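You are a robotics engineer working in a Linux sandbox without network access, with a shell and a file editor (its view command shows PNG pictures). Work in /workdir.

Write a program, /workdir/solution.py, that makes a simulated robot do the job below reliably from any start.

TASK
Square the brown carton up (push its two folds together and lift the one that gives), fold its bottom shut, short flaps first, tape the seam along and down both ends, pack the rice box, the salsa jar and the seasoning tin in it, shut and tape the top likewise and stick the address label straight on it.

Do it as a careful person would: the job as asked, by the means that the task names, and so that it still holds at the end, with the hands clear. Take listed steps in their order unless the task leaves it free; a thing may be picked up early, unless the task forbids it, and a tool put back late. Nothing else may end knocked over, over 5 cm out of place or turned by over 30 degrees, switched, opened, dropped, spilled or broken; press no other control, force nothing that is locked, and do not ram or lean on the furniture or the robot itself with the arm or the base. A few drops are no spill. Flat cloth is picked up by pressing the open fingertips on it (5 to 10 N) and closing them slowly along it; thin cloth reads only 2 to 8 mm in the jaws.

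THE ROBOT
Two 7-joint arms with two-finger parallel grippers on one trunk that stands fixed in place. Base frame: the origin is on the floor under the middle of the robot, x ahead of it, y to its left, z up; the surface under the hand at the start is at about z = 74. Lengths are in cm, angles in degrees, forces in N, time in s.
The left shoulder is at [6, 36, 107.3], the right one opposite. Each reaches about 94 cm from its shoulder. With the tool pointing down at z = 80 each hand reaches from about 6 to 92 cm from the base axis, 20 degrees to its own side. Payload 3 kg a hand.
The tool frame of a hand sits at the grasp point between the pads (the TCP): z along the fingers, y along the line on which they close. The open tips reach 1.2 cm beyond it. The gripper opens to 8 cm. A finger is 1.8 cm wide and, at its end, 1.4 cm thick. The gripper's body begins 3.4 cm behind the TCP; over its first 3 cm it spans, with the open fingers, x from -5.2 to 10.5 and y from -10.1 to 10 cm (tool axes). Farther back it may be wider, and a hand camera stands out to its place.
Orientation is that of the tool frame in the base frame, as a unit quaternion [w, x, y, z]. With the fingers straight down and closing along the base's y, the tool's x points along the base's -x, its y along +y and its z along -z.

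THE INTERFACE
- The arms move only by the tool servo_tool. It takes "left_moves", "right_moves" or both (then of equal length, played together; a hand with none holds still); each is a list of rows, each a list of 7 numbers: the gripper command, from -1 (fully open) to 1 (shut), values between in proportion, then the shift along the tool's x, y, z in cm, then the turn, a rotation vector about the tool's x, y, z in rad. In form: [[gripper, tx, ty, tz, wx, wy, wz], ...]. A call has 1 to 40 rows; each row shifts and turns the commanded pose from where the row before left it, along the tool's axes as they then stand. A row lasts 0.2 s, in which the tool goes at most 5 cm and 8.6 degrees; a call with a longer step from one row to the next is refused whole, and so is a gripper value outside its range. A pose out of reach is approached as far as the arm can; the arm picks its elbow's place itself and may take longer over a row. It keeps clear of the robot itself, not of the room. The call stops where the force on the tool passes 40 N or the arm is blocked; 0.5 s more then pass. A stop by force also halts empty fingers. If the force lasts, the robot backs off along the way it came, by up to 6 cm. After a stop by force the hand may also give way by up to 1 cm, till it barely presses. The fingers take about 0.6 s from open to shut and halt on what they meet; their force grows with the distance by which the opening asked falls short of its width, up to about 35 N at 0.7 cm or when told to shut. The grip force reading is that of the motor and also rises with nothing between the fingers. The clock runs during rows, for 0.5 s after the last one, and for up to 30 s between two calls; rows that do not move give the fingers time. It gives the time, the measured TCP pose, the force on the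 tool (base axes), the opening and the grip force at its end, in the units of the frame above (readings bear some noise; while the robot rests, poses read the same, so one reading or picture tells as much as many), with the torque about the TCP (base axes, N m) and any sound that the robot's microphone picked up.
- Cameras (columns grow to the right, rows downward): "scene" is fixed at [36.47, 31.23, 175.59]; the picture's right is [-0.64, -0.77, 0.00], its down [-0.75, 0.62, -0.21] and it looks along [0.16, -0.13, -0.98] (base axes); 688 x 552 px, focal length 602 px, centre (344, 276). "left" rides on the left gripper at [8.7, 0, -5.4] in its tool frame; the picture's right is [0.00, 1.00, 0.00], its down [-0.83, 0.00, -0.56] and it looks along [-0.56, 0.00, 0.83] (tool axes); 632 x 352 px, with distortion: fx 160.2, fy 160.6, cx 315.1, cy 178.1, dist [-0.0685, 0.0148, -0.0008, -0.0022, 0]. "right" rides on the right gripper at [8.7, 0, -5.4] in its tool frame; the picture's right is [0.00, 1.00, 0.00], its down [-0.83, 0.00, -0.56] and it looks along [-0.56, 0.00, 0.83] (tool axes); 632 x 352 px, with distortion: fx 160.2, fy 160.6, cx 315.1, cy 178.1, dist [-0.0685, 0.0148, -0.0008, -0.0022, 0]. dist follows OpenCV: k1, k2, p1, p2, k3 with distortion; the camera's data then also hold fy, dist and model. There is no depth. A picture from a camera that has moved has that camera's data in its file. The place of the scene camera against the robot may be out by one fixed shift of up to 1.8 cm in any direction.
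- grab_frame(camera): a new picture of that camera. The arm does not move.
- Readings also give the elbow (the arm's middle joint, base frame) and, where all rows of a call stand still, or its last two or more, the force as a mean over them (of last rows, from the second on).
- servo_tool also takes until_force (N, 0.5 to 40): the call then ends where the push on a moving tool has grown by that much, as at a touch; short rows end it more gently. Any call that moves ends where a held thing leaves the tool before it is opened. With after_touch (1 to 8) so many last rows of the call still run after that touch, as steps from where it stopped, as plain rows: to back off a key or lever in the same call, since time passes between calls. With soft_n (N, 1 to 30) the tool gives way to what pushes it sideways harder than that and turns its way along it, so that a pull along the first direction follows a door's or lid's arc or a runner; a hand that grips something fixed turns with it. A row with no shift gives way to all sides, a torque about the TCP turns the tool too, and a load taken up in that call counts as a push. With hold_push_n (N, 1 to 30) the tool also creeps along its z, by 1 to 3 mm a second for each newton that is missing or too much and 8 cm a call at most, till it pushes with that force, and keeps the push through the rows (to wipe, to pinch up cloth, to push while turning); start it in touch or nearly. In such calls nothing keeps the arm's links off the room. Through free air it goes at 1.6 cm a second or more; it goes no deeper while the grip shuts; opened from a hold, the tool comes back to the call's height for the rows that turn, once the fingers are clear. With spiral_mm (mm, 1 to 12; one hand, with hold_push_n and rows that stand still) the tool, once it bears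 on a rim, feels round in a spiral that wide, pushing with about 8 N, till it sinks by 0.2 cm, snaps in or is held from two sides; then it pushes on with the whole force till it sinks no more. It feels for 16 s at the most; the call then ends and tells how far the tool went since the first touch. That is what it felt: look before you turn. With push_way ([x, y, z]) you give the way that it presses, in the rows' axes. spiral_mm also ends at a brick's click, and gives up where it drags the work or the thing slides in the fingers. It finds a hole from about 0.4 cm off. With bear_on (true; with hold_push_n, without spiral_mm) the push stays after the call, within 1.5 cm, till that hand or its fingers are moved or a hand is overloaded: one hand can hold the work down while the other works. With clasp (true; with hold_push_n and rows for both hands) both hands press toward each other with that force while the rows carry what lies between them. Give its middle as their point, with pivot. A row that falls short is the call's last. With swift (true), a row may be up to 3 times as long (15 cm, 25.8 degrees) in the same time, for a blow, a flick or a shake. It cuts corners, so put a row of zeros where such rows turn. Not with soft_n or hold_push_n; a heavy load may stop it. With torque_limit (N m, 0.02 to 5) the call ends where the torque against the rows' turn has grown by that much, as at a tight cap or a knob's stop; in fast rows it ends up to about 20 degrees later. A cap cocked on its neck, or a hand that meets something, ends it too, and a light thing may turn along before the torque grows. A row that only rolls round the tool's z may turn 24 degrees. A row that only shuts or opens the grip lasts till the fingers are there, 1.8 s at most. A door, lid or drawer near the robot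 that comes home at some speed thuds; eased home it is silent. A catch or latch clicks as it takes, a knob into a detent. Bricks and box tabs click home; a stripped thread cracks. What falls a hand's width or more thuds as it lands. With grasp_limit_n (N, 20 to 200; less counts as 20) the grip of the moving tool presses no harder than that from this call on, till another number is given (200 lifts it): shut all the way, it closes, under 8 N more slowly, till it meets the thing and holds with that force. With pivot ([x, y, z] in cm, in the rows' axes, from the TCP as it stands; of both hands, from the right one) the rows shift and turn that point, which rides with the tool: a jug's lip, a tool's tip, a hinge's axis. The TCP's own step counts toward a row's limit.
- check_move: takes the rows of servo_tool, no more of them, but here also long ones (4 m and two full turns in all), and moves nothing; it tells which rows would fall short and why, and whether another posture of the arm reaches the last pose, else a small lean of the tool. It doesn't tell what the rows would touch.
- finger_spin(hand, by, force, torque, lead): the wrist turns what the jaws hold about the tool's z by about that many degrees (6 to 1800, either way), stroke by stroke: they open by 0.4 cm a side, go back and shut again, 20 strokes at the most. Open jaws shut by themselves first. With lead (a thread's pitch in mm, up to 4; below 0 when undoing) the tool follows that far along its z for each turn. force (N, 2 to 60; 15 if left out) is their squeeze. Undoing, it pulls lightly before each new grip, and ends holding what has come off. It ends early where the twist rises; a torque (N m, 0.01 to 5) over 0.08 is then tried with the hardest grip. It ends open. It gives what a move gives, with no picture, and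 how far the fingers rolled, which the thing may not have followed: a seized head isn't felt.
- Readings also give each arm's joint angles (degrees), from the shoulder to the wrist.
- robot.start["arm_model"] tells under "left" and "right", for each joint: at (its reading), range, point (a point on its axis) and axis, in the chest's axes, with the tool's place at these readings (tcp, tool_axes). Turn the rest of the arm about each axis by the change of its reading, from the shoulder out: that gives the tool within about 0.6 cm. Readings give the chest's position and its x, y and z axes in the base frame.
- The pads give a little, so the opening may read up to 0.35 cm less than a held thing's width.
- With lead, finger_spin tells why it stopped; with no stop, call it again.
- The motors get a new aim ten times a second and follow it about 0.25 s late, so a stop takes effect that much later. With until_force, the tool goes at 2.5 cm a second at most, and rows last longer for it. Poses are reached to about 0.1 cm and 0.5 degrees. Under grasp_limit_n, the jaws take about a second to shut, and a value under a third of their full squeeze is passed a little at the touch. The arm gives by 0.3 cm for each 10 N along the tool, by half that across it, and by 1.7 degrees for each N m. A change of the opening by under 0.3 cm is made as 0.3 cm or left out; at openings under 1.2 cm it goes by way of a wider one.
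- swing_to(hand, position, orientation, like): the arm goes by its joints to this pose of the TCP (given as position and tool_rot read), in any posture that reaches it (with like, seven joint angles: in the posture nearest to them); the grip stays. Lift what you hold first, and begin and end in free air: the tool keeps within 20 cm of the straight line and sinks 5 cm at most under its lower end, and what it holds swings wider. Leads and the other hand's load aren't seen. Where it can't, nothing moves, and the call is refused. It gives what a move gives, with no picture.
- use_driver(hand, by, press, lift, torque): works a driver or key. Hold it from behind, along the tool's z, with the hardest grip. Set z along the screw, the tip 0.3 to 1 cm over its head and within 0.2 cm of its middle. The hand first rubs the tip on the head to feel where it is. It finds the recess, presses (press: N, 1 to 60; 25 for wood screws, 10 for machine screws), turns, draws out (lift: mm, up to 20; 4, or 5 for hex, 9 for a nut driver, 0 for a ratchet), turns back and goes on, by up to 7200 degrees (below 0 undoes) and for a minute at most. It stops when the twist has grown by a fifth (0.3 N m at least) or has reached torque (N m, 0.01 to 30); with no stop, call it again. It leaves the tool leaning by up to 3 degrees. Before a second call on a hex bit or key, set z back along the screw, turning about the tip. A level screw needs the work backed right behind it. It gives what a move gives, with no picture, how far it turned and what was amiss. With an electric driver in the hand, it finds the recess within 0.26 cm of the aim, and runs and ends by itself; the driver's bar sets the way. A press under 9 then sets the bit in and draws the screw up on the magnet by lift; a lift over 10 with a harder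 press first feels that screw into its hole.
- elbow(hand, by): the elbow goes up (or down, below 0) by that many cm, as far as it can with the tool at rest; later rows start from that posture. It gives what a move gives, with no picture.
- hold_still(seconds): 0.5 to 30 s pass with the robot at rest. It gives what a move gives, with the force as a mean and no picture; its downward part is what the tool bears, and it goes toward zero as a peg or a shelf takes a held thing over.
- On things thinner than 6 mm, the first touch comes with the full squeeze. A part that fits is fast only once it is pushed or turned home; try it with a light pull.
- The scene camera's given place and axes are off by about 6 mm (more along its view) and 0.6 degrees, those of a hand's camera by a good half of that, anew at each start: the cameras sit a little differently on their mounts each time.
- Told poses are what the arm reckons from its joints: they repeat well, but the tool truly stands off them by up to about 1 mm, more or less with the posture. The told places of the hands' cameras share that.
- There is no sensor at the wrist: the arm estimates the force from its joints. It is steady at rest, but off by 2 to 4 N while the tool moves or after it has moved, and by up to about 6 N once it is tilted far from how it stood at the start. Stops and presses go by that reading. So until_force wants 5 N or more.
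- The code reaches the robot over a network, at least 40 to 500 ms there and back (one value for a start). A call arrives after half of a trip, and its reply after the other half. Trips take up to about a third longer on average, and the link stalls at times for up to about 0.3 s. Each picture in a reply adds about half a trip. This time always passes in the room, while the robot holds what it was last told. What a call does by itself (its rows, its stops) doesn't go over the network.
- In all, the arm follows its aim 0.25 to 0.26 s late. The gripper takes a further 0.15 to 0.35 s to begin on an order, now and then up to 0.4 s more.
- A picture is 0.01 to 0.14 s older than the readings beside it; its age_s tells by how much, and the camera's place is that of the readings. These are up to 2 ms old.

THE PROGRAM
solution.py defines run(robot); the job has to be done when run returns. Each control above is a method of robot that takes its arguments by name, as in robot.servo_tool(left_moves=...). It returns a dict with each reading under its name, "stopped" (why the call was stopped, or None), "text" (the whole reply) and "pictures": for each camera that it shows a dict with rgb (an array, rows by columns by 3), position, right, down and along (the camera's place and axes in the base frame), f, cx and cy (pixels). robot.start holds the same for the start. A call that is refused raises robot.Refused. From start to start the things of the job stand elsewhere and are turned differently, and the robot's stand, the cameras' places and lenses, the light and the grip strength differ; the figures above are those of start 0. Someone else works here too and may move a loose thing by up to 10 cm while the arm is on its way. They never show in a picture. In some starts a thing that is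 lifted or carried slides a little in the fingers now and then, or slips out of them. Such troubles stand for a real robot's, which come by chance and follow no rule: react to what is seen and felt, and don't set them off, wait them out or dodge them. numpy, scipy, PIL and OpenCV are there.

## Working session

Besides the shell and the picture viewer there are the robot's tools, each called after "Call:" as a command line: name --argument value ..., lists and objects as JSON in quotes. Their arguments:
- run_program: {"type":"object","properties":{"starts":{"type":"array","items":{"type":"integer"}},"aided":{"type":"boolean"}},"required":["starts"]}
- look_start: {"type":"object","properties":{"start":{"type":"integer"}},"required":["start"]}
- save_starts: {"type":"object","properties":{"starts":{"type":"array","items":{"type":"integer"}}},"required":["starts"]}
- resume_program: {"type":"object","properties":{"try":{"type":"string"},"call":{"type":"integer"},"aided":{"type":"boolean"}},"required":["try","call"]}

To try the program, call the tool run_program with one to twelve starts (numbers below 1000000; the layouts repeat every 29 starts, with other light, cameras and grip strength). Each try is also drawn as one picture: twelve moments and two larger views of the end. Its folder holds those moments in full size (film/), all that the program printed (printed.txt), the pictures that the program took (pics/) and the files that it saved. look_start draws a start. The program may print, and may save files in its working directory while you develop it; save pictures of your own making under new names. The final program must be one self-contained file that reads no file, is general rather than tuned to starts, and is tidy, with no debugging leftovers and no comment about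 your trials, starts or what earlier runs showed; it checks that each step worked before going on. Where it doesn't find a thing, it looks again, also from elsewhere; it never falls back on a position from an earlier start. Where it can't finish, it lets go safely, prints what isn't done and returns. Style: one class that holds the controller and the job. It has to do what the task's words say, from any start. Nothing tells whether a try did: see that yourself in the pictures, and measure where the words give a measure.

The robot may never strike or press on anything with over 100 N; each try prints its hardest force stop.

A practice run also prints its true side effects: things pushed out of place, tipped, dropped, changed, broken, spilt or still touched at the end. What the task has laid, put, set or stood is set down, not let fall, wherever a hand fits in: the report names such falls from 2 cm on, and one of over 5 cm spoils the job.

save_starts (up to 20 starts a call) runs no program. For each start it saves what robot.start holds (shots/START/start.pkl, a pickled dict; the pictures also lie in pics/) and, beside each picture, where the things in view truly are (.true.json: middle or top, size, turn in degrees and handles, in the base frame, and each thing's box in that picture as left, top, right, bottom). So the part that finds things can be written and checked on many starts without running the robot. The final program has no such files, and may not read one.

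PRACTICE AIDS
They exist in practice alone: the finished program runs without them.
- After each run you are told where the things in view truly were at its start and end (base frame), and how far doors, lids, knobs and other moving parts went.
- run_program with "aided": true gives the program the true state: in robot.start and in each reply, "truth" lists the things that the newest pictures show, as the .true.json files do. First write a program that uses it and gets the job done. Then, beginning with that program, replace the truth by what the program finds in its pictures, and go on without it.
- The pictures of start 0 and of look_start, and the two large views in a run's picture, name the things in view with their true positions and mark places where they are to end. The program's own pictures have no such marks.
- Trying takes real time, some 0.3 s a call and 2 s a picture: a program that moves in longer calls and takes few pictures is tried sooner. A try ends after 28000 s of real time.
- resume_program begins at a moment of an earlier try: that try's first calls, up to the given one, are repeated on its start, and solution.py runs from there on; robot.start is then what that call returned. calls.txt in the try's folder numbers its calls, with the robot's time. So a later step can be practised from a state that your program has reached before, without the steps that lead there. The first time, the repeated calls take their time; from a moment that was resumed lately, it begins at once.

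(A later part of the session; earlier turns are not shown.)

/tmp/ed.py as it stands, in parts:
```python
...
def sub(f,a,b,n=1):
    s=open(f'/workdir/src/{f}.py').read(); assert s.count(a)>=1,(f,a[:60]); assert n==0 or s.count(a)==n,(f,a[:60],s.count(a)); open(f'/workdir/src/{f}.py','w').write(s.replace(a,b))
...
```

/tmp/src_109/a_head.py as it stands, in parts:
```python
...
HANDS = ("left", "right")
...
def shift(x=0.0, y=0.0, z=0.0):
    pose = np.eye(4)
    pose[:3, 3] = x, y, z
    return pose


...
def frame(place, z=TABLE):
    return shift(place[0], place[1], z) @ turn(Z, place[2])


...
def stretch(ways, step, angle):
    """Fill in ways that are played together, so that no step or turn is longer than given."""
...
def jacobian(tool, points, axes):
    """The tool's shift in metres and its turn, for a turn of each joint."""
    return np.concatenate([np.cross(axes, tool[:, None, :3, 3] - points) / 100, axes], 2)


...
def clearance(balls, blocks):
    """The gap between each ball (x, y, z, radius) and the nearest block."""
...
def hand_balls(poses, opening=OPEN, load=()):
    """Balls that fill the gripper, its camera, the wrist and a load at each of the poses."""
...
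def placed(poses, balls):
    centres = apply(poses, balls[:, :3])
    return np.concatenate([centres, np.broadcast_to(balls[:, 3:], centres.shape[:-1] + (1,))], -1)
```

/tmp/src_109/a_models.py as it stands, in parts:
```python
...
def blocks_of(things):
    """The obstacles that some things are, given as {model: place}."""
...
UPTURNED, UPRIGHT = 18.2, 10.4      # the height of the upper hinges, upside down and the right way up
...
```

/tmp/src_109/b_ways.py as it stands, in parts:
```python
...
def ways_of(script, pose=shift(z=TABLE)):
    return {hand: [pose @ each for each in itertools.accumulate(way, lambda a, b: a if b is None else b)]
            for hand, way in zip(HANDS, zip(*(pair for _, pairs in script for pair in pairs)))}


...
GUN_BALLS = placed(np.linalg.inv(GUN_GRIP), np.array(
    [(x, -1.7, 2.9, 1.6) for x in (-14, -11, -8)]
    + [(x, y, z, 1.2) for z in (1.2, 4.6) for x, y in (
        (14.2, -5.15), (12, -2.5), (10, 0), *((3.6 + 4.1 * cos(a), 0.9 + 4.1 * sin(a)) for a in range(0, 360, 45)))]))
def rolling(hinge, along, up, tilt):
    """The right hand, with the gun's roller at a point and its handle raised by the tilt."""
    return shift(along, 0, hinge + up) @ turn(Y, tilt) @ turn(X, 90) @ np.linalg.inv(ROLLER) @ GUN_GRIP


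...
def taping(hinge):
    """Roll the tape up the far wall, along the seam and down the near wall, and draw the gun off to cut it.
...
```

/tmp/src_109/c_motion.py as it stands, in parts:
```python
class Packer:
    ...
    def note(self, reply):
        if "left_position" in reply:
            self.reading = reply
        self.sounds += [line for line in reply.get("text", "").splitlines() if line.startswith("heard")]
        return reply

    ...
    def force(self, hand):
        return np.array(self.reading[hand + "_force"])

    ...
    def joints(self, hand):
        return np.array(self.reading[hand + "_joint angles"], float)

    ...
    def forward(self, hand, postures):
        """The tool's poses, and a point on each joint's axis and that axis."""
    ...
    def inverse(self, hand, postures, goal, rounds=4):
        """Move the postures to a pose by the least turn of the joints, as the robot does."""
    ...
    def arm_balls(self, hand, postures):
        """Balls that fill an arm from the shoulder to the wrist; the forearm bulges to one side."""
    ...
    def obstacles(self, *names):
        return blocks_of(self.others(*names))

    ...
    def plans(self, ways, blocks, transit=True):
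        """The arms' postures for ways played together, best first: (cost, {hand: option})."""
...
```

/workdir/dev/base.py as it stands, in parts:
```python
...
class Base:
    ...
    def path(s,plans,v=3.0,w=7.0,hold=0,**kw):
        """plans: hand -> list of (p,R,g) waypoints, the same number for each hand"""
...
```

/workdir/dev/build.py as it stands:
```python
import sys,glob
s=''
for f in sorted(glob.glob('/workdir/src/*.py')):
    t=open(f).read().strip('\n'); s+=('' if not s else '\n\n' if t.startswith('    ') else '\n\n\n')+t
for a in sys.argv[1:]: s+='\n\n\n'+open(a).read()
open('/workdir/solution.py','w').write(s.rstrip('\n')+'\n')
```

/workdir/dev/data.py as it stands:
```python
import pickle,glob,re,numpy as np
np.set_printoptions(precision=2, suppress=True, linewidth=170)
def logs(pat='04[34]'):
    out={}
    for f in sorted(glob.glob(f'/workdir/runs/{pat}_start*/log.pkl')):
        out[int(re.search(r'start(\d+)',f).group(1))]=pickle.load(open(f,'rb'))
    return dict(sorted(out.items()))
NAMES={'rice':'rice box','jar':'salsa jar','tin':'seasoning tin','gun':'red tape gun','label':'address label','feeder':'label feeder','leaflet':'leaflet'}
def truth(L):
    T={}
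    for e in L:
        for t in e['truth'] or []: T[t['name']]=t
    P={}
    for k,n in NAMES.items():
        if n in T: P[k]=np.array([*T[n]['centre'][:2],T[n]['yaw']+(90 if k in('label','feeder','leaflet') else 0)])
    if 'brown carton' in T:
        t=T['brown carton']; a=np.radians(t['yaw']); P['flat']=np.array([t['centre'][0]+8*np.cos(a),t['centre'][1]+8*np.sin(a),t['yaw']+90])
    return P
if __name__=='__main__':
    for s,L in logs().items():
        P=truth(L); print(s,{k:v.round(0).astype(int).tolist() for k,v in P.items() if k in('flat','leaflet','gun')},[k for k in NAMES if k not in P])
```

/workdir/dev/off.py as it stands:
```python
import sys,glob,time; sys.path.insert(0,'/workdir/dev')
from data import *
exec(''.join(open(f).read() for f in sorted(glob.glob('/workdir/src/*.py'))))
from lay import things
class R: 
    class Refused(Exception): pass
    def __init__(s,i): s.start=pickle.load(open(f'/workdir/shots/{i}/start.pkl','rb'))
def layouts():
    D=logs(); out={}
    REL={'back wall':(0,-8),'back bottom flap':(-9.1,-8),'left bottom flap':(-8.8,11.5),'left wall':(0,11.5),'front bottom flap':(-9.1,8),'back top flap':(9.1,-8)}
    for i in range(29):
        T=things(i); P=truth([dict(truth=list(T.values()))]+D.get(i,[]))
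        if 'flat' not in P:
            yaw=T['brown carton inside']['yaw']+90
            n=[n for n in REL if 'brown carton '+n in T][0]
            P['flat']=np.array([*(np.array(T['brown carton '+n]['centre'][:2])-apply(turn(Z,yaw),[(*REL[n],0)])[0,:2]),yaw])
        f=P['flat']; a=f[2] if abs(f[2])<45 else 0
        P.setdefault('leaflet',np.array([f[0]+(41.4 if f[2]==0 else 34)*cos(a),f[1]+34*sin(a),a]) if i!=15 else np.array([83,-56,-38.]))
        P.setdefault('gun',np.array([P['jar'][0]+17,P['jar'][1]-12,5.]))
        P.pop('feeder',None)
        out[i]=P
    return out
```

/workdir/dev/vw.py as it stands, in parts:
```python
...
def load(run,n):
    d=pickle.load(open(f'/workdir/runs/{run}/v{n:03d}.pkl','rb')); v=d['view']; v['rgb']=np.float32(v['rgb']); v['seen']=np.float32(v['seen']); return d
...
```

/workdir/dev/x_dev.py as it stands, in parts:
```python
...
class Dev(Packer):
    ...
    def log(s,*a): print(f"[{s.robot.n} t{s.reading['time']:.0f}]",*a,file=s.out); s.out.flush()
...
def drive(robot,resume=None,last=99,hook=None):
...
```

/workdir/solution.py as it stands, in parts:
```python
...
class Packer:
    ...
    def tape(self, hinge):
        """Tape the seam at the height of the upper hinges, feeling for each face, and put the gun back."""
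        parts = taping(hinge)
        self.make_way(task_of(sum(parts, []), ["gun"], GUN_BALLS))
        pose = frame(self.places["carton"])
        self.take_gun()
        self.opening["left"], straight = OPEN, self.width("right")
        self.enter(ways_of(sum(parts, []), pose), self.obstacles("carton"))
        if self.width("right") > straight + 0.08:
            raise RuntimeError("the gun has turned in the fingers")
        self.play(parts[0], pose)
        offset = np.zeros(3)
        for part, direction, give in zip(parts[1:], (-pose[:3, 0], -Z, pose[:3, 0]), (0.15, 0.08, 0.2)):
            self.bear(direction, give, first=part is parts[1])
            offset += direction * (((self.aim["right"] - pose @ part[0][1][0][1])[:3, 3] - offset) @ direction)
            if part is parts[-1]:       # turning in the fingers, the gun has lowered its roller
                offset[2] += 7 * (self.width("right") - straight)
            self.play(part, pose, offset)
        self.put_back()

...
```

```bash
cd /workdir && sed -n 30,60p dev/off.py; cat > /tmp/g.py <<'E'
import sys,glob,pickle; sys.path.insert(0,'/workdir/dev')
exec('\n\n'.join(open(f).read() for f in sorted(glob.glob('/workdir/src/*.py'))))
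C=[v for v in list(globals().values()) if isinstance(v,type) and hasattr(v,'steps')][0]
s=C.__new__(C); s.__dict__.update(pickle.load(open('/workdir/runs/112_start3060/state4.pkl','rb')))
np.set_printoptions(precision=1,suppress=True,linewidth=200)
for q,F in (([74,76,-111,153,72,162,-14],5),([74,75,-112,153,72,162,-13],10),([74,73,-115,152,70,162,-11],21),([76,71,-119,151,70,162,-9],32),([78,68,-124,150,70,162,-2],25),([74,64,-122,143,77,161,3],22),([71,61,-120,139,81,161,7],24)):
    q=np.array(q,float); tool=s.forward('right',q[None])[0]; a=s.arm_balls('right',q); h=hand_balls(tool,2.2,GUN_BALLS)[0]
    g=np.linalg.norm(a[:,None,:3]-h[None,:,:3],axis=-1)-a[:,None,3]-h[None,:,3]
    n=len(h)-len(GUN_BALLS)
    print(F,'gun',g[:,n:].min(1),'which',g[:10,n:].argmin(1),'| body',g[:10,:17].min(1))
print(a); print(h[n:n+3])
E
dev/py /tmp/g.py
```

```text
5 gun [24.1 17.6 13.4 15.1 15.7 13.9  3.5  0.2  6.8 10.6 13.3 11.2  9.8 16.6] which [0 0 0 0 0 0 0 0 0 0] | body [15.3 12.  12.2 17.9 18.8 17.4  6.5  1.2  4.6  4.1]
10 gun [24.3 17.8 13.5 15.2 15.7 13.9  3.5  0.   6.6 10.5 13.2 11.2  9.8 16.6] which [0 0 0 0 0 0 0 0 0 0] | body [15.2 11.9 12.1 18.  18.8 17.5  6.5  1.1  4.7  4.2]
21 gun [24.8 18.3 14.  15.4 15.7 13.9  3.4 -0.2  6.4 10.2 13.1 11.1  9.8 16.6] which [1 0 0 0 0 0 0 0 0 0] | body [15.2 11.6 11.8 17.9 18.8 17.5  6.4  0.8  4.8  4.4]
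32 gun [25.4 19.  14.6 15.8 15.8 14.   3.3 -0.5  6.1 10.  13.  11.1  9.8 16.6] which [1 1 0 0 0 0 0 0 0 0] | body [15.6 11.9 12.  17.9 18.9 17.5  6.3  0.6  4.5  4.7]
25 gun [26.4 20.1 15.9 16.8 16.1 14.2  3.1 -1.3  5.1  9.2 12.5 11.   9.8 16.6] which [2 2 1 0 0 0 0 0 0 0] | body [16.  12.1 11.8 17.5 19.2 17.7  6.2  0.1  3.5  5.5]
22 gun [30.5 24.3 19.4 18.9 16.9 14.7  3.3 -1.4  4.5  8.7 12.2 11.   9.8 16.6] which [2 1 1 0 0 0 0 0 0 0] | body [20.9 16.7 15.4 19.5 19.7 18.1  6.3 -0.   3.   5.6]
24 gun [33.1 26.7 21.5 20.2 17.3 15.1  3.4 -1.6  4.1  8.4 12.  11.1  9.8 16.6] which [2 1 1 0 0 0 0 0 0 0] | body [23.8 19.2 17.2 20.4 20.1 18.4  6.4 -0.2  2.5  5.2]
[[  3.2 -44.3 102.5   7.5]
 [  6.  -36.  107.3   7.5]
 [  9.4 -26.1 113.1   7.5]
 [ 12.8 -16.2 118.9   7.5]
 [ 18.1 -15.3 130.    6.3]
 [ 24.2 -12.9 122.4   6.3]
 [ 30.3 -23.7 130.7   6.2]
 [ 35.  -30.8 131.6   5.8]
 [ 40.8 -35.6 133.7   3.8]
 [ 43.2 -41.2 133.8   3.8]
 [ 43.5 -48.3 132.2   5.2]
 [ 37.6 -49.6 128.5   5.2]
 [ 42.1 -47.1 120.5   4.7]
 [ 42.8 -53.9 121.9   4.7]]
[[ 36.5 -32.  126.1   1.6]
 [ 37.7 -31.6 123.4   1.6]
 [ 38.9 -31.3 120.7   1.6]]
```

```bash
cd /workdir && cat > /tmp/g.py <<'E'
import sys,glob,pickle,re; sys.path.insert(0,'/workdir/dev')
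exec('\n\n'.join(open(f).read() for f in sorted(glob.glob('/workdir/src/*.py'))))
C=[v for v in list(globals().values()) if isinstance(v,type) and hasattr(v,'steps')][0]
np.set_printoptions(precision=1,suppress=True,linewidth=200)
def variant(hinge,ends):
    parts=taping(hinge); st,pairs=parts[-1][-1]
    if ends:
        parts[-1][-1]=(st,[(pairs[0][0],rolling(hinge,*ends[0])),(pairs[1][0],shift(y=-8)@rolling(hinge,*ends[1]))])
    return parts
def one(a):
    run,step=a; hinge=UPTURNED if step==4 else UPRIGHT
    s=C.__new__(C); s.__dict__.update(pickle.load(open(f'{run}/state{step+1}.pkl','rb')))
    s.load={'left':(),'right':GUN_BALLS}; s.shunned={h:[] for h in HANDS}
    pose=frame(s.places['carton']); out=f"{run[-4:]} {step} {s.places['carton']}"
    for ends in (None,((-20,3,52),(-4,13,45)),((-18,4,45),(-2,13,40))):
        parts=variant(hinge,ends); ways=ways_of(sum(parts,[]),pose)
        try: cost,ch=next(s.plans(ways,s.obstacles('carton'),False))
        except StopIteration: out+=' | none'; continue
        tr=ch['right'][0]; tool=s.forward('right',tr)[0]; arm=s.arm_balls('right',tr)[:,:10]; h=placed(tool,GUN_BALLS[:3])
        g=(np.linalg.norm(arm[:,:,None,:3]-h[:,None,:,:3],axis=-1)-arm[:,:,None,3]-h[:,None,:,3]).min((1,2))
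        out+=f' | cost {cost:.1f} gap {g.min():.1f}@{g.argmin()-len(g)} last {g[-7:].min():.1f} q6 {tr[:,5].max():.0f}'
    return out
from multiprocessing import Pool
with Pool(4) as p:
    for o in p.map(one,[(r,k) for r in sorted(glob.glob('/workdir/runs/112_*')+glob.glob('/workdir/runs/108_*')) for k in (4,13)]): print(o)
E
time dev/py /tmp/g.py
```

```text
2031 4 [52.5 18.5 15.2] | cost 0.7 gap 17.2@-1 last 17.2 q6 65 | cost 0.7 gap 17.3@-62 last 17.6 q6 65 | cost 0.7 gap 17.3@-62 last 17.9 q6 65
2031 13 [51.7 18.4 16. ] | cost 1.0 gap 17.0@-1 last 17.0 q6 68 | cost 1.0 gap 17.5@-63 last 17.6 q6 68 | cost 1.0 gap 17.5@-63 last 18.1 q6 68
2036 4 [56.2 14.2  5.9] | cost 2.3 gap 16.8@-59 last 18.7 q6 75 | cost 2.3 gap 16.8@-59 last 19.7 q6 75 | cost 2.3 gap 16.8@-59 last 20.0 q6 75
2036 13 [55.9 10.1  9.8] | cost 0.8 gap 16.6@-1 last 16.6 q6 72 | cost 0.8 gap 17.0@-1 last 17.0 q6 72 | cost 0.8 gap 17.3@-63 last 17.5 q6 72
2037 4 [60.7  9.3  9.2] | cost 1.0 gap 16.8@-62 last 16.9 q6 69 | cost 1.0 gap 16.8@-62 last 17.4 q6 69 | cost 1.0 gap 16.8@-62 last 17.7 q6 69
2037 13 [61.3 13.1  7.5] | cost 2.7 gap 17.4@-1 last 17.4 q6 69 | cost 2.7 gap 17.4@-63 last 18.1 q6 69 | cost 2.7 gap 17.4@-63 last 18.6 q6 69
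2038 4 [54.8 11.9  8.1] | cost 1.6 gap 16.4@-59 last 18.7 q6 80 | cost 1.6 gap 16.4@-59 last 19.6 q6 80 | cost 1.6 gap 16.4@-59 last 19.9 q6 80
2038 13 [54.5 11.7  9.8] | cost 0.9 gap 16.7@-1 last 16.7 q6 71 | cost 0.9 gap 17.2@-1 last 17.2 q6 71 | cost 0.9 gap 17.4@-63 last 17.6 q6 71
2039 4 [50.5 19.7 14.4] | cost 1.4 gap 16.7@-62 last 18.3 q6 76 | cost 1.4 gap 16.7@-62 last 19.2 q6 76 | cost 1.4 gap 16.7@-62 last 19.5 q6 76
2039 13 [49.6 17.4 17.8] | cost 1.2 gap 16.4@-3 last 16.4 q6 70 | cost 1.2 gap 16.7@-1 last 16.7 q6 73 | cost 1.2 gap 17.2@-1 last 17.2 q6 72
2044 4 [50.5 18.4 14.1] | cost 1.3 gap 16.6@-62 last 18.4 q6 76 | cost 1.3 gap 16.6@-62 last 19.3 q6 76 | cost 1.3 gap 16.6@-62 last 19.6 q6 76
2044 13 [47.1 18.  20.2] | cost 2.1 gap 16.5@-1 last 16.5 q6 72 | cost 2.1 gap 16.9@-1 last 16.9 q6 72 | cost 2.1 gap 17.3@-63 last 17.4 q6 72
2045 4 [ 59.9 -23.3  14.8] | cost 0.7 gap 7.2@-17 last 7.5 q6 131 | cost 0.7 gap 7.2@-17 last 8.5 q6 128 | cost 0.7 gap 7.1@-17 last 9.4 q6 126
2045 13 [ 60.1 -23.9  12.4] | cost 0.8 gap 7.1@-17 last 12.5 q6 110 | cost 0.8 gap 7.1@-17 last 12.2 q6 108 | cost 0.8 gap 7.1@-17 last 11.2 q6 108
2053 4 [60.1 10.3  8.4] | cost 0.8 gap 16.7@-62 last 17.3 q6 70 | cost 0.8 gap 16.7@-62 last 17.9 q6 70 | cost 0.8 gap 16.7@-62 last 18.1 q6 70
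2053 13 [58.5  7.6 11.4] | cost 0.8 gap 16.1@-3 last 16.1 q6 74 | cost 0.8 gap 16.6@-1 last 16.6 q6 76 | cost 0.8 gap 16.9@-63 last 17.2 q6 73
2059 4 [50.9 19.6 16.1] | cost 1.0 gap 17.2@-62 last 17.5 q6 66 | cost 1.0 gap 17.2@-62 last 18.0 q6 66 | cost 1.0 gap 17.2@-62 last 18.3 q6 66
2059 13 [49.3 15.1 18.2] | cost 1.1 gap 16.2@-2 last 16.2 q6 73 | cost 1.1 gap 16.8@-1 last 16.8 q6 73 | cost 1.1 gap 16.9@-63 last 17.7 q6 75
2060 4 [56.3 14.   7. ] | cost 2.2 gap 16.6@-62 last 18.6 q6 77 | cost 2.2 gap 16.6@-62 last 19.5 q6 77 | cost 2.2 gap 16.6@-62 last 19.8 q6 77
2060 13 [53.8 11.  11.6] | cost 0.9 gap 16.5@-1 last 16.5 q6 73 | cost 0.9 gap 16.9@-1 last 16.9 q6 73 | cost 0.9 gap 17.2@-63 last 17.4 q6 73
2063 4 [56.3 13.7  7.1] | cost 1.6 gap 17.1@-62 last 18.0 q6 68 | cost 1.6 gap 17.1@-62 last 18.8 q6 68 | cost 1.6 gap 17.1@-62 last 19.0 q6 68
2063 13 [51.3 13.2 15.9] | cost 1.3 gap 16.2@-2 last 16.2 q6 73 | cost 1.3 gap 16.7@-1 last 16.7 q6 74 | cost 1.3 gap 16.9@-63 last 17.8 q6 75
2064 4 [56.5 13.6  8.2] | cost 2.4 gap 16.4@-62 last 18.4 q6 78 | cost 2.4 gap 16.4@-62 last 19.4 q6 78 | cost 2.4 gap 16.4@-62 last 19.6 q6 78
2064 13 [55.3 11.6 10.7] | cost 0.8 gap 16.6@-1 last 16.6 q6 71 | cost 0.8 gap 17.1@-1 last 17.1 q6 71 | cost 0.8 gap 17.4@-63 last 17.6 q6 71
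3002 4 [ 60.2 -23.6  14.1] | cost 0.8 gap 7.4@-17 last 7.6 q6 131 | cost 0.8 gap 7.4@-17 last 8.5 q6 128 | cost 0.8 gap 7.4@-17 last 9.1 q6 128
3002 13 [ 60.3 -23.9  12.2] | cost 0.8 gap 7.3@-17 last 12.5 q6 110 | cost 0.8 gap 7.3@-17 last 12.4 q6 108 | cost 0.8 gap 7.3@-17 last 11.3 q6 108
3006 4 [56.3 14.2  8.6] | cost 2.4 gap 16.6@-62 last 18.2 q6 75 | cost 2.4 gap 16.6@-62 last 19.1 q6 75 | cost 2.4 gap 16.6@-62 last 19.4 q6 75
3006 13 [57.4  8.1 11.1] | cost 0.9 gap 16.0@-3 last 16.0 q6 74 | cost 0.9 gap 16.8@-1 last 16.8 q6 73 | cost 0.9 gap 17.0@-63 last 17.3 q6 73
3007 4 [56.3 14.1  7.4] | cost 2.3 gap 16.6@-62 last 18.5 q6 77 | cost 2.3 gap 16.6@-62 last 19.5 q6 77 | cost 2.3 gap 16.6@-62 last 19.8 q6 77
3007 13 [55.5 11.8 10.3] | cost 0.8 gap 16.7@-1 last 16.7 q6 70 | cost 0.8 gap 17.1@-1 last 17.1 q6 70 | cost 0.8 gap 17.4@-63 last 17.6 q6 70
3010 4 [60.6  9.5  9.6] | cost 1.0 gap 16.7@-62 last 16.9 q6 69 | cost 1.0 gap 16.7@-62 last 17.4 q6 69 | cost 1.0 gap 16.7@-62 last 17.7 q6 69
3010 13 [59.2  7.6 13.4] | cost 0.9 gap 16.2@-1 last 16.2 q6 76 | cost 0.9 gap 16.4@-63 last 17.0 q6 76 | cost 0.9 gap 16.4@-63 last 17.4 q6 76
3013 4 [50.6 17.9 15. ] | cost 0.9 gap 16.7@-62 last 18.0 q6 74 | cost 0.9 gap 16.7@-62 last 18.8 q6 74 | cost 0.9 gap 16.7@-62 last 19.1 q6 74
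3013 13 [49.5 17.  16.5] | cost 1.6 gap 16.5@-2 last 16.5 q6 69 | cost 1.6 gap 16.8@-1 last 16.8 q6 72 | cost 1.6 gap 17.3@-1 last 17.3 q6 72
3014 4 [60.5  9.7  8.6] | cost 0.9 gap 16.6@-62 last 17.2 q6 71 | cost 0.9 gap 16.6@-62 last 17.8 q6 71 | cost 0.9 gap 16.6@-62 last 18.0 q6 71
3014 13 [58.9  7.1 11.3] | cost 0.8 gap 16.1@-3 last 16.1 q6 73 | cost 0.8 gap 16.6@-1 last 16.6 q6 75 | cost 0.8 gap 17.0@-63 last 17.1 q6 74
3015 4 [56.7 14.1 11.8] | cost 0.8 gap 17.1@-1 last 17.1 q6 67 | cost 0.8 gap 17.2@-62 last 17.5 q6 67 | cost 0.8 gap 17.2@-62 last 17.8 q6 67
3015 13 [55.  11.7 11.5] | cost 0.8 gap 16.5@-1 last 16.5 q6 71 | cost 0.8 gap 17.0@-1 last 17.0 q6 71 | cost 0.8 gap 17.3@-63 last 17.5 q6 71
3016 4 [50.  20.3 15.7] | cost 1.4 gap 16.6@-62 last 18.2 q6 76 | cost 1.4 gap 16.6@-62 last 19.1 q6 76 | cost 1.4 gap 16.6@-62 last 19.4 q6 76
3016 13 [49.6 18.2 15.7] | cost 1.5 gap 17.0@-1 last 17.0 q6 69 | cost 1.5 gap 17.5@-1 last 17.5 q6 69 | cost 1.5 gap 17.5@-63 last 18.0 q6 69
3017 4 [56.7 13.8  8.1] | cost 2.2 gap 17.0@-62 last 17.9 q6 69 | cost 2.2 gap 17.0@-62 last 18.6 q6 69 | cost 2.2 gap 17.0@-62 last 18.9 q6 69
3017 13 [54.1 11.2 16.5] | cost 1.3 gap 16.0@-3 last 16.0 q6 74 | cost 1.3 gap 18.2@-63 last 19.9 q6 53 | cost 1.3 gap 18.2@-63 last 20.3 q6 53
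3030 4 [50.5 14.5 12.4] | cost 1.1 gap 16.1@-52 last 19.1 q6 82 | cost 1.0 gap 15.8@-59 last 20.0 q6 85 | cost 1.0 gap 15.8@-59 last 20.5 q6 85
3030 13 [47.5 18.  21.1] | cost 1.9 gap 16.4@-1 last 16.4 q6 72 | cost 1.9 gap 16.9@-1 last 16.9 q6 72 | cost 1.9 gap 17.2@-63 last 17.4 q6 72
3031 4 [ 60.5 -23.8  14.1] | cost 0.7 gap 7.7@-17 last 7.7 q6 130 | cost 0.7 gap 7.7@-17 last 8.6 q6 128 | cost 0.7 gap 7.7@-17 last 9.2 q6 127
3031 13 [ 60.2 -24.   12.5] | cost 0.8 gap 7.2@-17 last 12.5 q6 110 | cost 0.8 gap 7.2@-17 last 12.3 q6 108 | cost 0.8 gap 7.2@-17 last 11.2 q6 108
3060 4 [ 60.4 -23.6  13.1] | cost 0.8 gap 7.6@-17 last 7.7 q6 130 | cost 0.8 gap 7.6@-17 last 8.5 q6 128 | cost 0.8 gap 7.6@-17 last 9.1 q6 127
3060 13 [ 60.3 -23.9  12.2] | cost 0.8 gap 7.3@-17 last 12.5 q6 110 | cost 0.8 gap 7.3@-17 last 12.4 q6 108 | cost 0.8 gap 7.3@-17 last 11.4 q6 108
real	0m23.078s
user	0m44.481s
sys	0m0.159s
```

```bash
cd /workdir && cat > /tmp/g2.py <<'E'
exec(open('/tmp/g.py').read().split('def one')[0])
s=C.__new__(C); s.__dict__.update(pickle.load(open('/workdir/runs/112_start3060/state4.pkl','rb')))
pose=frame(s.places['carton']); hinge=UPTURNED; print(s.arms['right']['range'])
for ends in (None,((-20,3,52),(-4,13,45)),((-18,4,45),(-2,13,40)),((-20,1,50),(-4,13,50)),((-20,2,50),(-4,13,62))):
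    parts=variant(hinge,ends); way=[pose@parts[-1][-2][1][-1][1]]+[pose@p[1] for p in parts[-1][-1][1]]
    W=stretch({'right':way},3,7)['right']; q=np.array([[74,76,-111,153,72,162,-14.]]); G=[];Q=[]
    for T in W:
        q,m=s.inverse('right',q,T,10)
        arm=s.arm_balls('right',q[0])[:10]; h=placed(T,GUN_BALLS[:3])
        G.append((np.linalg.norm(arm[:,None,:3]-h[None,:,:3],axis=-1)-arm[:,None,3]-h[None,:,3]).min()); Q.append(q[0,5])
    bl=blocks_of({'bottom taped':s.places['carton']})
    print(ends,np.array(G),np.array(Q).round(0)[::2],'\n   carton',clearance(hand_balls(W,2.2,GUN_BALLS),bl).min(1),'hand',W[[0,4,-1],:3,3].round(0).tolist())
E
dev/py /tmp/g2.py; grep -n "swing right" runs/112_start3060/log.txt runs/112_start3002/log.txt runs/112_start3031/log.txt | grep -E "\[(1[3-9][0-9]|2[0-2][0-9]) " | cut -c1-120
```

```text
[[-164.  -99. -164.    6. -164.  -33. -209.]
 [ 164.   99.  164.  174.  164.  179.  119.]]
None [ 0.1 -0.5 -1.2 -1.9 -2.7 -3.5 -4.5 -5.2 -4.6 -3.4 -2.1 -0.8] [162. 166. 170. 173. 171. 165.] 
   carton [ 6.   7.3  8.3  9.7 10.9  9.1  7.6  7.2  7.8  9.  10.3 11.7] hand [[34.0, -28.0, 104.0], [34.0, -28.0, 114.0], [52.0, -33.0, 123.0]]
((-20, 3, 52), (-4, 13, 45)) [ 0.1  0.5  0.8  1.   0.4 -0.3 -0.9 -1.5 -1.8 -1.9 -1.6] [162. 163. 165. 166. 165. 162.] 
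   carton [ 6.   6.9  7.5  7.5  6.1  5.5  6.   7.3  8.8 10.2 11.7] hand [[34.0, -28.0, 104.0], [34.0, -29.0, 113.0], [48.0, -34.0, 121.0]]
((-18, 4, 45), (-2, 13, 40)) [ 0.1  0.6  1.   1.5  1.8  1.3  0.6  0.  -0.5 -0.7 -0.8 -0.6] [162. 162. 163. 165. 164. 161.] 
   carton [ 6.   6.5  6.7  6.3  6.1  5.2  5.4  6.5  7.8  9.1 10.4 11.6] hand [[34.0, -28.0, 104.0], [32.0, -29.0, 112.0], [48.0, -34.0, 120.0]]
((-20, 1, 50), (-4, 13, 50)) [ 0.1  0.9  1.6  2.3  1.4  0.5 -0.4 -1.2 -1.9 -2.2 -2.  -1.6] [162. 162. 163. 165. 165. 163.] 
   carton [ 6.   6.8  7.2  7.   5.4  4.5  4.6  5.7  7.2  8.7 10.2 11.7] hand [[34.0, -28.0, 104.0], [34.0, -29.0, 111.0], [49.0, -34.0, 121.0]]
((-20, 2, 50), (-4, 13, 62)) [ 0.1  0.8  1.4  1.9  0.8 -0.4 -1.5 -2.5 -3.1 -2.9 -2.2 -1.2  0. ] [162. 162. 164. 167. 167. 163. 158.] 
   carton [ 6.   6.9  7.4  7.2  5.9  5.1  4.9  5.5  6.7  7.9  9.1 10.4 11.7] hand [[34.0, -28.0, 104.0], [34.0, -29.0, 112.0], [52.0, -33.0, 123.0]]
runs/112_start3060/log.txt:76:[130 t320]      swing right [  65.   62. -130.  144.   57.   84.  -76.] off 1.0
runs/112_start3060/log.txt:84:[142 t344]      swing right [ 113.  -22. -118.  102.   56.   88.   40.] off 6.0
runs/112_start3060/log.txt:136:[214 t494]      swing right [ 10.  31. -44. 100.  77. 136.  23.] off 4.0
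runs/112_start3060/log.txt:145:[226 t523]      swing right [ 53.  -7. -56. 108.  -5.  86.   8.] off 6.0
runs/112_start3002/log.txt:69:[142 t331]      swing right [-92.  45.  78. 116.  44.  82. -27.] off 1.0
runs/112_start3002/log.txt:81:[159 t373]      swing right [-56.  63.  99. 100. -64.  75. -66.] off 2.0
runs/112_start3002/log.txt:96:[182 t430]      swing right [  64.   61. -130.  143.   57.   84.  -76.] off 1.0
runs/112_start3002/log.txt:104:[194 t453]      swing right [ 113.  -22. -118.  102.   56.   89.   39.] off 6.0
runs/112_start3031/log.txt:116:[158 t353]      swing right [  64.   61. -130.  143.   57.   84.  -77.] off 1.0
runs/112_start3031/log.txt:125:[179 t386]      swing right [ 57. -32. -35. 137. -19.  71.  63.] off 2.0
runs/112_start3031/log.txt:128:[189 t399]      swing right [ -65.   35.   92.  105.  -36.   79. -114.] off 1.0
runs/112_start3031/log.txt:137:[198 t415]      swing right [-12.   4.  17. 106.  -2.  70. -41.] off 0.0
```

```bash
cd /workdir && cat > /tmp/g3.py <<'E'
exec(open('/tmp/g.py').read().split('def one')[0])
s=C.__new__(C); s.__dict__.update(pickle.load(open('/workdir/runs/112_start3060/state4.pkl','rb')))
pose=frame(s.places['carton']); hinge=UPTURNED; parts=taping(hinge)
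R=[pose@p[1] for st,pairs in parts[-1] for p in pairs]
R=stretch({'right':[pose@parts[-2][-1][1][-1][1],*R]},2,5)['right']
cut=int(np.argmin([np.abs(T-pose@parts[-1][-2][1][-1][1]).max() for T in R]))
q=np.array([[74,76,-111,153,72,162,-14.]])
for T in R[cut::-1]: q,m=s.inverse('right',q,T,10)
def gap(q,T):
    arm=s.arm_balls('right',q[0])[:10]; h=placed(T,GUN_BALLS[:3]); return (np.linalg.norm(arm[:,None,:3]-h[None,:,:3],axis=-1)-arm[:,None,3]-h[None,:,3]).min()
q0=q
for k in range(14):
    el=s.forward('right',q)[1][0,3]; qq=q; G=[];M=[]
    for T in R: qq,m=s.inverse('right',qq,T,10); G.append(gap(qq,T)); M.append(qq[0,5])
    print(q[0].round(0),'elbow',el.round(0),'min gap',round(min(G),1),'max q6',round(max(M)))
    J=jacobian(*s.forward('right',q))[0]; n=np.linalg.svd(J)[2][-1]
    if k==0: d=n*np.sign(s.forward('right',q+n)[1][0,3,2]-el[2])
    d=n*np.sign(n@d); q,m=s.inverse('right',q+12*d,R[0],10)
E
dev/py /tmp/g3.py; grep -n "elbow(" src/*.py; sed -n 84,91p runs/112_start3060/log.txt | cut -c1-150; grep -n "^\[1[5-7][0-9]" runs/112_start3060/log.txt | sed -n 22,26p
```

```text
[ 71.  65. -99. 164.  75. 154. -72.] elbow [ 23. -12. 122.] min gap -4.8 max q6 172
[142 t344]      swing right [ 113.  -22. -118.  102.   56.   88.   40.] off 6.0
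[145 t351]      mv l [ 52.4 -25.4 100.7] F[ 1.5  1.1 -0.2] w7.99 r [ 72.6 -20.6 118.5] F[ 0.4  4.6 -6.3] w2.2
[146 t353]      mv l [ 52.4 -25.5  95.1] F[ 3.9  0.3 10.9] w7.96
[147 t355]      mv l [ 52.4 -25.6  94. ] F[-0.3  0.8 13.7] w7.88
[148 t358]      mv r [ 74.6 -20.2 105.7] F[-0.9  4.1 -5. ] w2.2
[149 t359]      mv r [ 74.4 -20.3 105.7] F[-0.7  4.9 -6. ] w2.2
[155 t367]    >> heard: rip 
[155 t367]      felt 1.2 [0.8, 1.2, 3.1, 2.4, 2.9, 3.9] 3.9 w 2.2
111:[176 t419]    >> heard: rip 
112:[176 t419]      mv r [ 31.9 -29.   96.3] F[-5.2  3.7 -4.4] w2.2
113:[177 t422]    >> heard: snap 
114:[177 t422]      mv r [ 34.  -28.6 104.5] F[-0.5  3.9 -7. ] w2.2
115:[178 t425]    >> stopped in row 7 (right hand): the force on the tool passed its limit at 44 N (the readings are from after theTraceback (most recent call last):
  File "/tmp/g3.py", line 17, in <module>
    if k==0: d=n*np.sign(s.forward('right',q+n)[1][0,3,2]-el[2])
                                           ~^~
ValueError: operands could not be broadcast together with shapes (1,7) (6,) 
```

```bash
cd /workdir && sed -i "s/J=jacobian(\*s.forward('right',q))\[0\]; n=np.linalg.svd(J)\[2\]\[-1\]/J=jacobian(*s.forward('right',q))[0]; J=J if J.shape[1]==7 else J.T; n=np.linalg.svd(J)[2][-1]/" /tmp/g3.py; dev/py /tmp/g3.py
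```

```text
[ 71.  65. -99. 164.  75. 154. -72.] elbow [ 23. -12. 122.] min gap -4.8 max q6 172
[  73.   57. -102.  165.   74.  147.  -69.] elbow [ 21. -14. 126.] min gap -2.2 max q6 163
[  75.   49. -105.  166.   73.  139.  -66.] elbow [ 19. -16. 130.] min gap -0.1 max q6 156
[  79.   42. -108.  166.   72.  132.  -64.] elbow [ 17. -19. 133.] min gap 1.5 max q6 150
[  83.   35. -113.  167.   70.  126.  -62.] elbow [ 15. -22. 135.] min gap 3.0 max q6 146
[  89.   29. -119.  167.   69.  120.  -59.] elbow [ 13. -24. 137.] min gap 4.3 max q6 142
[  96.   25. -126.  168.   67.  115.  -58.] elbow [ 12. -27. 138.] min gap 5.6 max q6 138
[ 103.   21. -134.  168.   66.  112.  -56.] elbow [ 10. -29. 139.] min gap 6.9 max q6 133
[ 111.   19. -142.  168.   65.  109.  -55.] elbow [  9. -30. 139.] min gap 7.6 max q6 129
[ 119.   18. -150.  168.   64.  106.  -54.] elbow [  8. -32. 140.] min gap 7.3 max q6 124
[ 127.   17. -159.  169.   63.  104.  -53.] elbow [  7. -33. 140.] min gap 6.9 max q6 120
[ 132.   16. -164.  169.   63.  102.  -52.] elbow [  7. -34. 140.] min gap 6.7 max q6 118
[ 132.   16. -164.  169.   63.  102.  -52.] elbow [  7. -34. 140.] min gap 6.7 max q6 118
[ 132.   16. -164.  169.   63.  102.  -52.] elbow [  7. -34. 140.] min gap 6.7 max q6 118
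```

```bash
cd /workdir && cp -r src /tmp/src_112 && cat > dev/e1.py <<'E'
from ed import *
sub('d_job','''            self.bear(direction, give, first=part is parts[1])
''','''            if part is parts[-1] and self.joints("right")[5] > 125:     # the gun's handle would meet the forearm
                self.note(self.robot.elbow(hand="right", by=14))
            self.bear(direction, give, first=part is parts[1])
''')
E
dev/py dev/e1.py; python dev/build.py; python dev/lint.py; awk 'length>120' solution.py | wc -l; grep -n "def note" -A12 src/c_motion.py; grep -n "class Count" -A22 dev/x_dev.py; cat > /tmp/tail2.py <<'E'
def run(robot):
    def hook(s):
        bear,play=type(s).bear,type(s).play
        def b(s,*a,**k):
            s.log('q',s.joints('right').round(0),s.pose('right')[:3,3],s.force('right')); return bear(s,*a,**k)
        def p(s,*a,**k):
            r=play(s,*a,**k)
            if s.held: s.log('after play q',s.joints('right').round(0))
            return r
        type(s).bear=b; type(s).play=p
    drive(robot,last=5,hook=hook)
E
dev/go.sh "" /tmp/tail2.py
```

```text
unused def run
blank runs [] one blank before def []
no docstring ['folds', '__init__', 'grasp_costs', 'spot_costs']
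0
30:    def note(self, reply):
31-        if "left_position" in reply:
32-            self.reading = reply
33-        self.sounds += [line for line in reply.get("text", "").splitlines() if line.startswith("heard")]
34-        return reply
35-
36-    def pose(self, hand):
37-        pose = shift(*self.reading[hand + "_position"])
38-        pose[:3, :3] = Rotation.from_quat(np.roll(self.reading[hand + "_tool_rot"], -1)).as_matrix()
39-        return pose
40-
41-    def force(self, hand):
42-        return np.array(self.reading[hand + "_force"])
4:class Count:
5-    def __init__(s,r): s.r=r; s.n=0; s.start=r.start; s.Refused=r.Refused
6-    def __getattr__(s,k):
7-        f=getattr(s.r,k)
8-        def g(**kw):
9-            t=time.time()
10-            try: r=f(**kw)
11-            except s.Refused as e:
12-                if k!='swing_to': Dev.me.log('     REFUSED',k,str(e)[:200])
13-                raise
14-            s.n+=1
15-            if k=='check_move' and 'every row' not in r['text']: Dev.me.log('     check',f'{time.time()-t:.1f}s',r['text'][:230])
16-            return r
17-        return g
18-_fit,_shows=fit,shows_tape
19-_filling=filling
20-def filling(*a):
21-    r=_filling(*a); Dev.me.log('  filling',round(r)); return r
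22-def shows_tape(views,pose,line):
23-    r=_shows(views,pose,line); Dev.me.log('  tape?',np.array(line[0]),r); return r
24-def fit(views,name,*a):
25-    r=_fit(views,name,*a)
26-    if name=='stuck label':
```

Call:
run_program --starts '[3060,3002,3089]' --aided false

```text
start 3060: the program ran to its end; ended at 477 s after 208 calls; force stops 0; side effects: none; picture: runs/114_start3060/film.png
truly, at the start (base frame, cm): rice box middle [83.7, 5.6, 77.6], turned -152.0 degrees; brown carton inside top [61.9, -20.1, 82.3], turned -116.0 degrees; salsa jar middle [34.0, -43.3, 77.5], turned -112.0 degrees; seasoning tin middle [84.8, -29.3, 77.7], turned -70.0 degrees; address label middle [89.6, -13.5, 81.5], turned -98.0 degrees; brown carton back bottom flap middle [50.7, -32.4, 75.1], turned to 0.0 degrees (shut 90.0, open 0.0); brown carton back wall middle [58.9, -36.4, 75.1], turned to 178.0 degrees (shut 90.0, open 0.0); brown carton back top flap middle [67.1, -40.5, 75.1], turned to 0.0 degrees (shut 90.0, open 0.0); red tape gun middle [39.0, -63.6, 76.9], turned -12.0 degrees; brown carton front bottom flap middle [57.7, -18.1, 74.2], turned to 0.0 degrees (shut 90.0, open 0.0); brown carton left bottom flap middle [59.6, -15.1, 74.8], turned to 0.0 degrees (shut 90.0, open 0.0); brown carton left wall middle [67.5, -18.9, 74.8], turned to 2.0 degrees (shut 90.0, open 0.0); brown carton front top flap middle [74.1, -26.1, 74.2], turned to 0.0 degrees (shut 90.0, open 0.0); brown carton left top flap middle [75.3, -22.8, 74.8], turned to 0.0 degrees (shut 90.0, open 0.0)
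truly, at the end (base frame, cm): brown carton middle [58.8, -15.5, 87.1], turned -168.0 degrees; rice box middle [83.7, 5.6, 77.6], turned -152.0 degrees; brown carton inside top [60.5, -23.5, 91.6], turned -168.0 degrees; salsa jar middle [34.0, -43.3, 77.5], turned -112.0 degrees; seasoning tin middle [33.8, -78.0, 77.7], turned -156.0 degrees; address label middle [89.6, -13.5, 81.5], turned -98.0 degrees; brown carton left bottom flap middle [68.1, -22.0, 91.8], turned to 90.0 degrees (shut 90.0, open 0.0); brown carton left wall middle [72.1, -21.1, 87.1], turned to 90.9 degrees (shut 90.0, open 0.0); brown carton back bottom flap middle [61.7, -27.5, 92.2], turned to 90.1 degrees (shut 90.0, open 0.0); brown carton front bottom flap middle [59.7, -19.5, 92.2], turned to 90.3 degrees (shut 90.0, open 0.0); brown carton back wall middle [62.5, -31.5, 87.1], turned to 89.1 degrees (shut 90.0, open 0.0); brown carton left top flap middle [72.1, -21.1, 78.4], turned to -0.2 degrees (shut 90.0, open 0.0); brown carton right bottom flap middle [53.2, -25.0, 91.8], turned to 90.0 degrees (shut 90.0, open 0.0); brown carton back top flap middle [62.5, -31.4, 78.0], turned to 0.3 degrees (shut 90.0, open 0.0); brown carton front top flap middle [58.9, -15.7, 78.0], turned to 1.9 degrees (shut 90.0, open 0.0); brown carton right wall middle [49.3, -26.0, 87.1], turned to 90.9 degrees (shut 90.0, open 0.0)
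truly, parts that move: brown carton back bottom flap turns from 90 (shut) to 0 (open) degrees: 0 at the start, 0 to 90.3 on the way, 90.1 at the end; brown carton back wall turns from 90 (shut) to 0 (open) degrees: 178 at the start, 45 to 178 on the way, 89.1 at the end; brown carton back top flap turns from 90 (shut) to 0 (open) degrees: 0 at the start, -0.1 to 1.5 on the way, 0.3 at the end; brown carton front bottom flap turns from 90 (shut) to 0 (open) degrees: 0 at the start, 0 to 90.3 on the way, 90.3 at the end; brown carton left bottom flap turns from 90 (shut) to 0 (open) degrees: 0 at the start, 0 to 162 on the way, 90 at the end; brown carton left wall turns from 90 (shut) to 0 (open) degrees: 2 at the start, 2 to 135 on the way, 90.9 at the end; brown carton front top flap turns from 90 (shut) to 0 (open) degrees: 0 at the start, 0 to 1.9 on the way, 1.9 at the end; brown carton left top flap turns from 90 (shut) to 0 (open) degrees: 0 at the start, -0.2 to 0 on the way, -0.2 at the end

start 3002: the program ran to its end; ended at 477 s after 210 calls; force stops 0; side effects: none; picture: runs/114_start3002/film.png
truly, at the start (base frame, cm): rice box middle [83.7, 5.6, 77.6], turned -152.0 degrees; brown carton inside top [61.9, -20.1, 82.3], turned -116.0 degrees; salsa jar middle [34.0, -43.3, 77.5], turned -112.0 degrees; seasoning tin middle [84.8, -29.3, 77.7], turned -70.0 degrees; address label middle [89.6, -13.5, 81.5], turned -98.0 degrees; brown carton back bottom flap middle [50.7, -32.4, 75.1], turned to 0.0 degrees (shut 90.0, open 0.0); brown carton back wall middle [58.9, -36.4, 75.1], turned to 178.0 degrees (shut 90.0, open 0.0); red tape gun middle [39.0, -63.6, 76.9], turned -12.0 degrees; brown carton back top flap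 middle [67.1, -40.5, 75.1], turned to 0.0 degrees (shut 90.0, open 0.0); brown carton front bottom flap middle [57.7, -18.1, 74.2], turned to 0.0 degrees (shut 90.0, open 0.0); brown carton left bottom flap middle [59.6, -15.1, 74.8], turned to 0.0 degrees (shut 90.0, open 0.0); brown carton left wall middle [67.5, -18.9, 74.8], turned to 2.0 degrees (shut 90.0, open 0.0); brown carton front top flap middle [74.1, -26.1, 74.2], turned to 0.0 degrees (shut 90.0, open 0.0); brown carton left top flap middle [75.3, -22.8, 74.8], turned to 0.0 degrees (shut 90.0, open 0.0)
truly, at the end (base frame, cm): brown carton middle [58.6, -15.6, 87.1], turned -166.0 degrees; rice box middle [83.7, 5.6, 77.6], turned -152.0 degrees; brown carton inside top [60.6, -23.5, 91.6], turned -166.0 degrees; salsa jar middle [34.0, -43.3, 77.5], turned -112.0 degrees; seasoning tin middle [33.8, -78.0, 77.7], turned -156.0 degrees; address label middle [89.6, -13.5, 81.5], turned -98.0 degrees; brown carton left bottom flap middle [68.0, -21.7, 91.8], turned to 90.0 degrees (shut 90.0, open 0.0); brown carton left wall middle [71.9, -20.7, 87.1], turned to 89.9 degrees (shut 90.0, open 0.0); brown carton back bottom flap middle [61.5, -27.5, 92.2], turned to 90.1 degrees (shut 90.0, open 0.0); brown carton front bottom flap middle [59.6, -19.5, 92.2], turned to 90.3 degrees (shut 90.0, open 0.0); brown carton back wall middle [62.5, -31.5, 87.1], turned to 90.1 degrees (shut 90.0, open 0.0); brown carton left top flap middle [71.9, -20.7, 78.4], turned to -0.2 degrees (shut 90.0, open 0.0); brown carton right bottom flap middle [53.2, -25.4, 91.8], turned to 90.0 degrees (shut 90.0, open 0.0); brown carton back top flap middle [62.5, -31.4, 78.0], turned to 0.5 degrees (shut 90.0, open 0.0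); brown carton front top flap middle [58.6, -15.7, 78.0], turned to 1.9 degrees (shut 90.0, open 0.0); brown carton right wall middle [49.2, -26.4, 87.1], turned to 89.9 degrees (shut 90.0, open 0.0)
truly, parts that move: brown carton back bottom flap turns from 90 (shut) to 0 (open) degrees: 0 at the start, 0 to 90.3 on the way, 90.1 at the end; brown carton back wall turns from 90 (shut) to 0 (open) degrees: 178 at the start, 45 to 178 on the way, 90.1 at the end; brown carton back top flap turns from 90 (shut) to 0 (open) degrees: 0 at the start, -0.3 to 1.4 on the way, 0.5 at the end; brown carton front bottom flap turns from 90 (shut) to 0 (open) degrees: 0 at the start, 0 to 90.3 on the way, 90.3 at the end; brown carton left bottom flap turns from 90 (shut) to 0 (open) degrees: 0 at the start, 0 to 162.2 on the way, 90 at the end; brown carton left wall turns from 90 (shut) to 0 (open) degrees: 2 at the start, 2 to 135 on the way, 89.9 at the end; brown carton front top flap turns from 90 (shut) to 0 (open) degrees: 0 at the start, 0 to 2 on the way, 1.9 at the end; brown carton left top flap turns from 90 (shut) to 0 (open) degrees: 0 at the start, -0.3 to 0 on the way, -0.2 at the end

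start 3089: the program ran to its end; ended at 584 s after 287 calls; force stops 0; side effects: none; picture: runs/114_start3089/film.png
truly, at the start (base frame, cm): brown carton middle [65.9, -22.1, 74.2], turned -116.0 degrees; rice box middle [83.7, 5.6, 77.6], turned -152.0 degrees; brown carton inside top [61.9, -20.1, 82.3], turned -116.0 degrees; salsa jar middle [34.0, -43.3, 77.5], turned -112.0 degrees; seasoning tin middle [84.8, -29.3, 77.7], turned -70.0 degrees; address label middle [89.6, -13.5, 81.5], turned -98.0 degrees; brown carton back bottom flap middle [50.7, -32.4, 75.1], turned to 0.0 degrees (shut 90.0, open 0.0); brown carton back wall middle [58.9, -36.4, 75.1], turned to 178.0 degrees (shut 90.0, open 0.0); brown carton left bottom flap middle [59.6, -15.1, 74.8], turned to 0.0 degrees (shut 90.0, open 0.0); brown carton front bottom flap middle [57.7, -18.1, 74.2], turned to 0.0 degrees (shut 90.0, open 0.0); brown carton back top flap middle [67.1, -40.5, 75.1], turned to 0.0 degrees (shut 90.0, open 0.0); red tape gun middle [39.0, -63.6, 76.9], turned -12.0 degrees; brown carton left wall middle [67.5, -18.9, 74.8], turned to 2.0 degrees (shut 90.0, open 0.0); brown carton front top flap middle [74.1, -26.1, 74.2], turned to 0.0 degrees (shut 90.0, open 0.0); brown carton left top flap middle [75.3, -22.8, 74.8], turned to 0.0 degrees (shut 90.0, open 0.0)
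truly, at the end (base frame, cm): brown carton middle [58.0, -15.6, 87.1], turned -166.0 degrees; rice box middle [83.7, 5.6, 77.6], turned -152.0 degrees; brown carton inside top [60.0, -23.6, 91.6], turned -166.0 degrees; salsa jar middle [34.0, -43.3, 77.5], turned -112.0 degrees; seasoning tin middle [34.0, -78.1, 77.7], turned 27.0 degrees; address label middle [89.6, -13.5, 81.5], turned -98.0 degrees; brown carton left bottom flap middle [67.3, -21.8, 91.8], turned to 90.0 degrees (shut 90.0, open 0.0); brown carton left wall middle [71.3, -20.8, 87.1], turned to 89.9 degrees (shut 90.0, open 0.0); brown carton back bottom flap middle [60.9, -27.6, 92.2], turned to 90.1 degrees (shut 90.0, open 0.0); brown carton front bottom flap middle [59.0, -19.6, 92.2], turned to 90.3 degrees (shut 90.0, open 0.0); brown carton back wall middle [61.9, -31.5, 87.1], turned to 90.1 degrees (shut 90.0, open 0.0); brown carton left top flap middle [71.3, -20.8, 78.4], turned to 0.0 degrees (shut 90.0, open 0.0); brown carton right bottom flap middle [52.6, -25.4, 91.8], turned to 90.0 degrees (shut 90.0, open 0.0); brown carton front top flap middle [58.0, -15.8, 78.0], turned to 2.1 degrees (shut 90.0, open 0.0); brown carton right wall middle [48.6, -26.4, 87.1], turned to 89.9 degrees (shut 90.0, open 0.0); label feeder middle [92.2, -13.8, 77.7], turned -98.0 degrees
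truly, parts that move: brown carton back bottom flap turns from 90 (shut) to 0 (open) degrees: 0 at the start, 0 to 90.3 on the way, 90.1 at the end; brown carton back wall turns from 90 (shut) to 0 (open) degrees: 178 at the start, 45.4 to 178 on the way, 90.1 at the end; brown carton left bottom flap turns from 90 (shut) to 0 (open) degrees: 0 at the start, 0 to 162.7 on the way, 90 at the end; brown carton front bottom flap turns from 90 (shut) to 0 (open) degrees: 0 at the start, 0 to 90.3 on the way, 90.3 at the end; brown carton back top flap turns from 90 (shut) to 0 (open) degrees: 0 at the start, 0 to 1.7 on the way, 0.2 at the end; brown carton left wall turns from 90 (shut) to 0 (open) degrees: 2 at the start, 2 to 134.6 on the way, 89.9 at the end; brown carton front top flap turns from 90 (shut) to 0 (open) degrees: 0 at the start, -0.5 to 2.1 on the way, 2.1 at the end; brown carton left top flap turns from 90 (shut) to 0 (open) degrees: 0 at the start, 0 to 0 on the way, 0 at the end
4@161:it found no way there; nothing moved | 4@178:notdone
```

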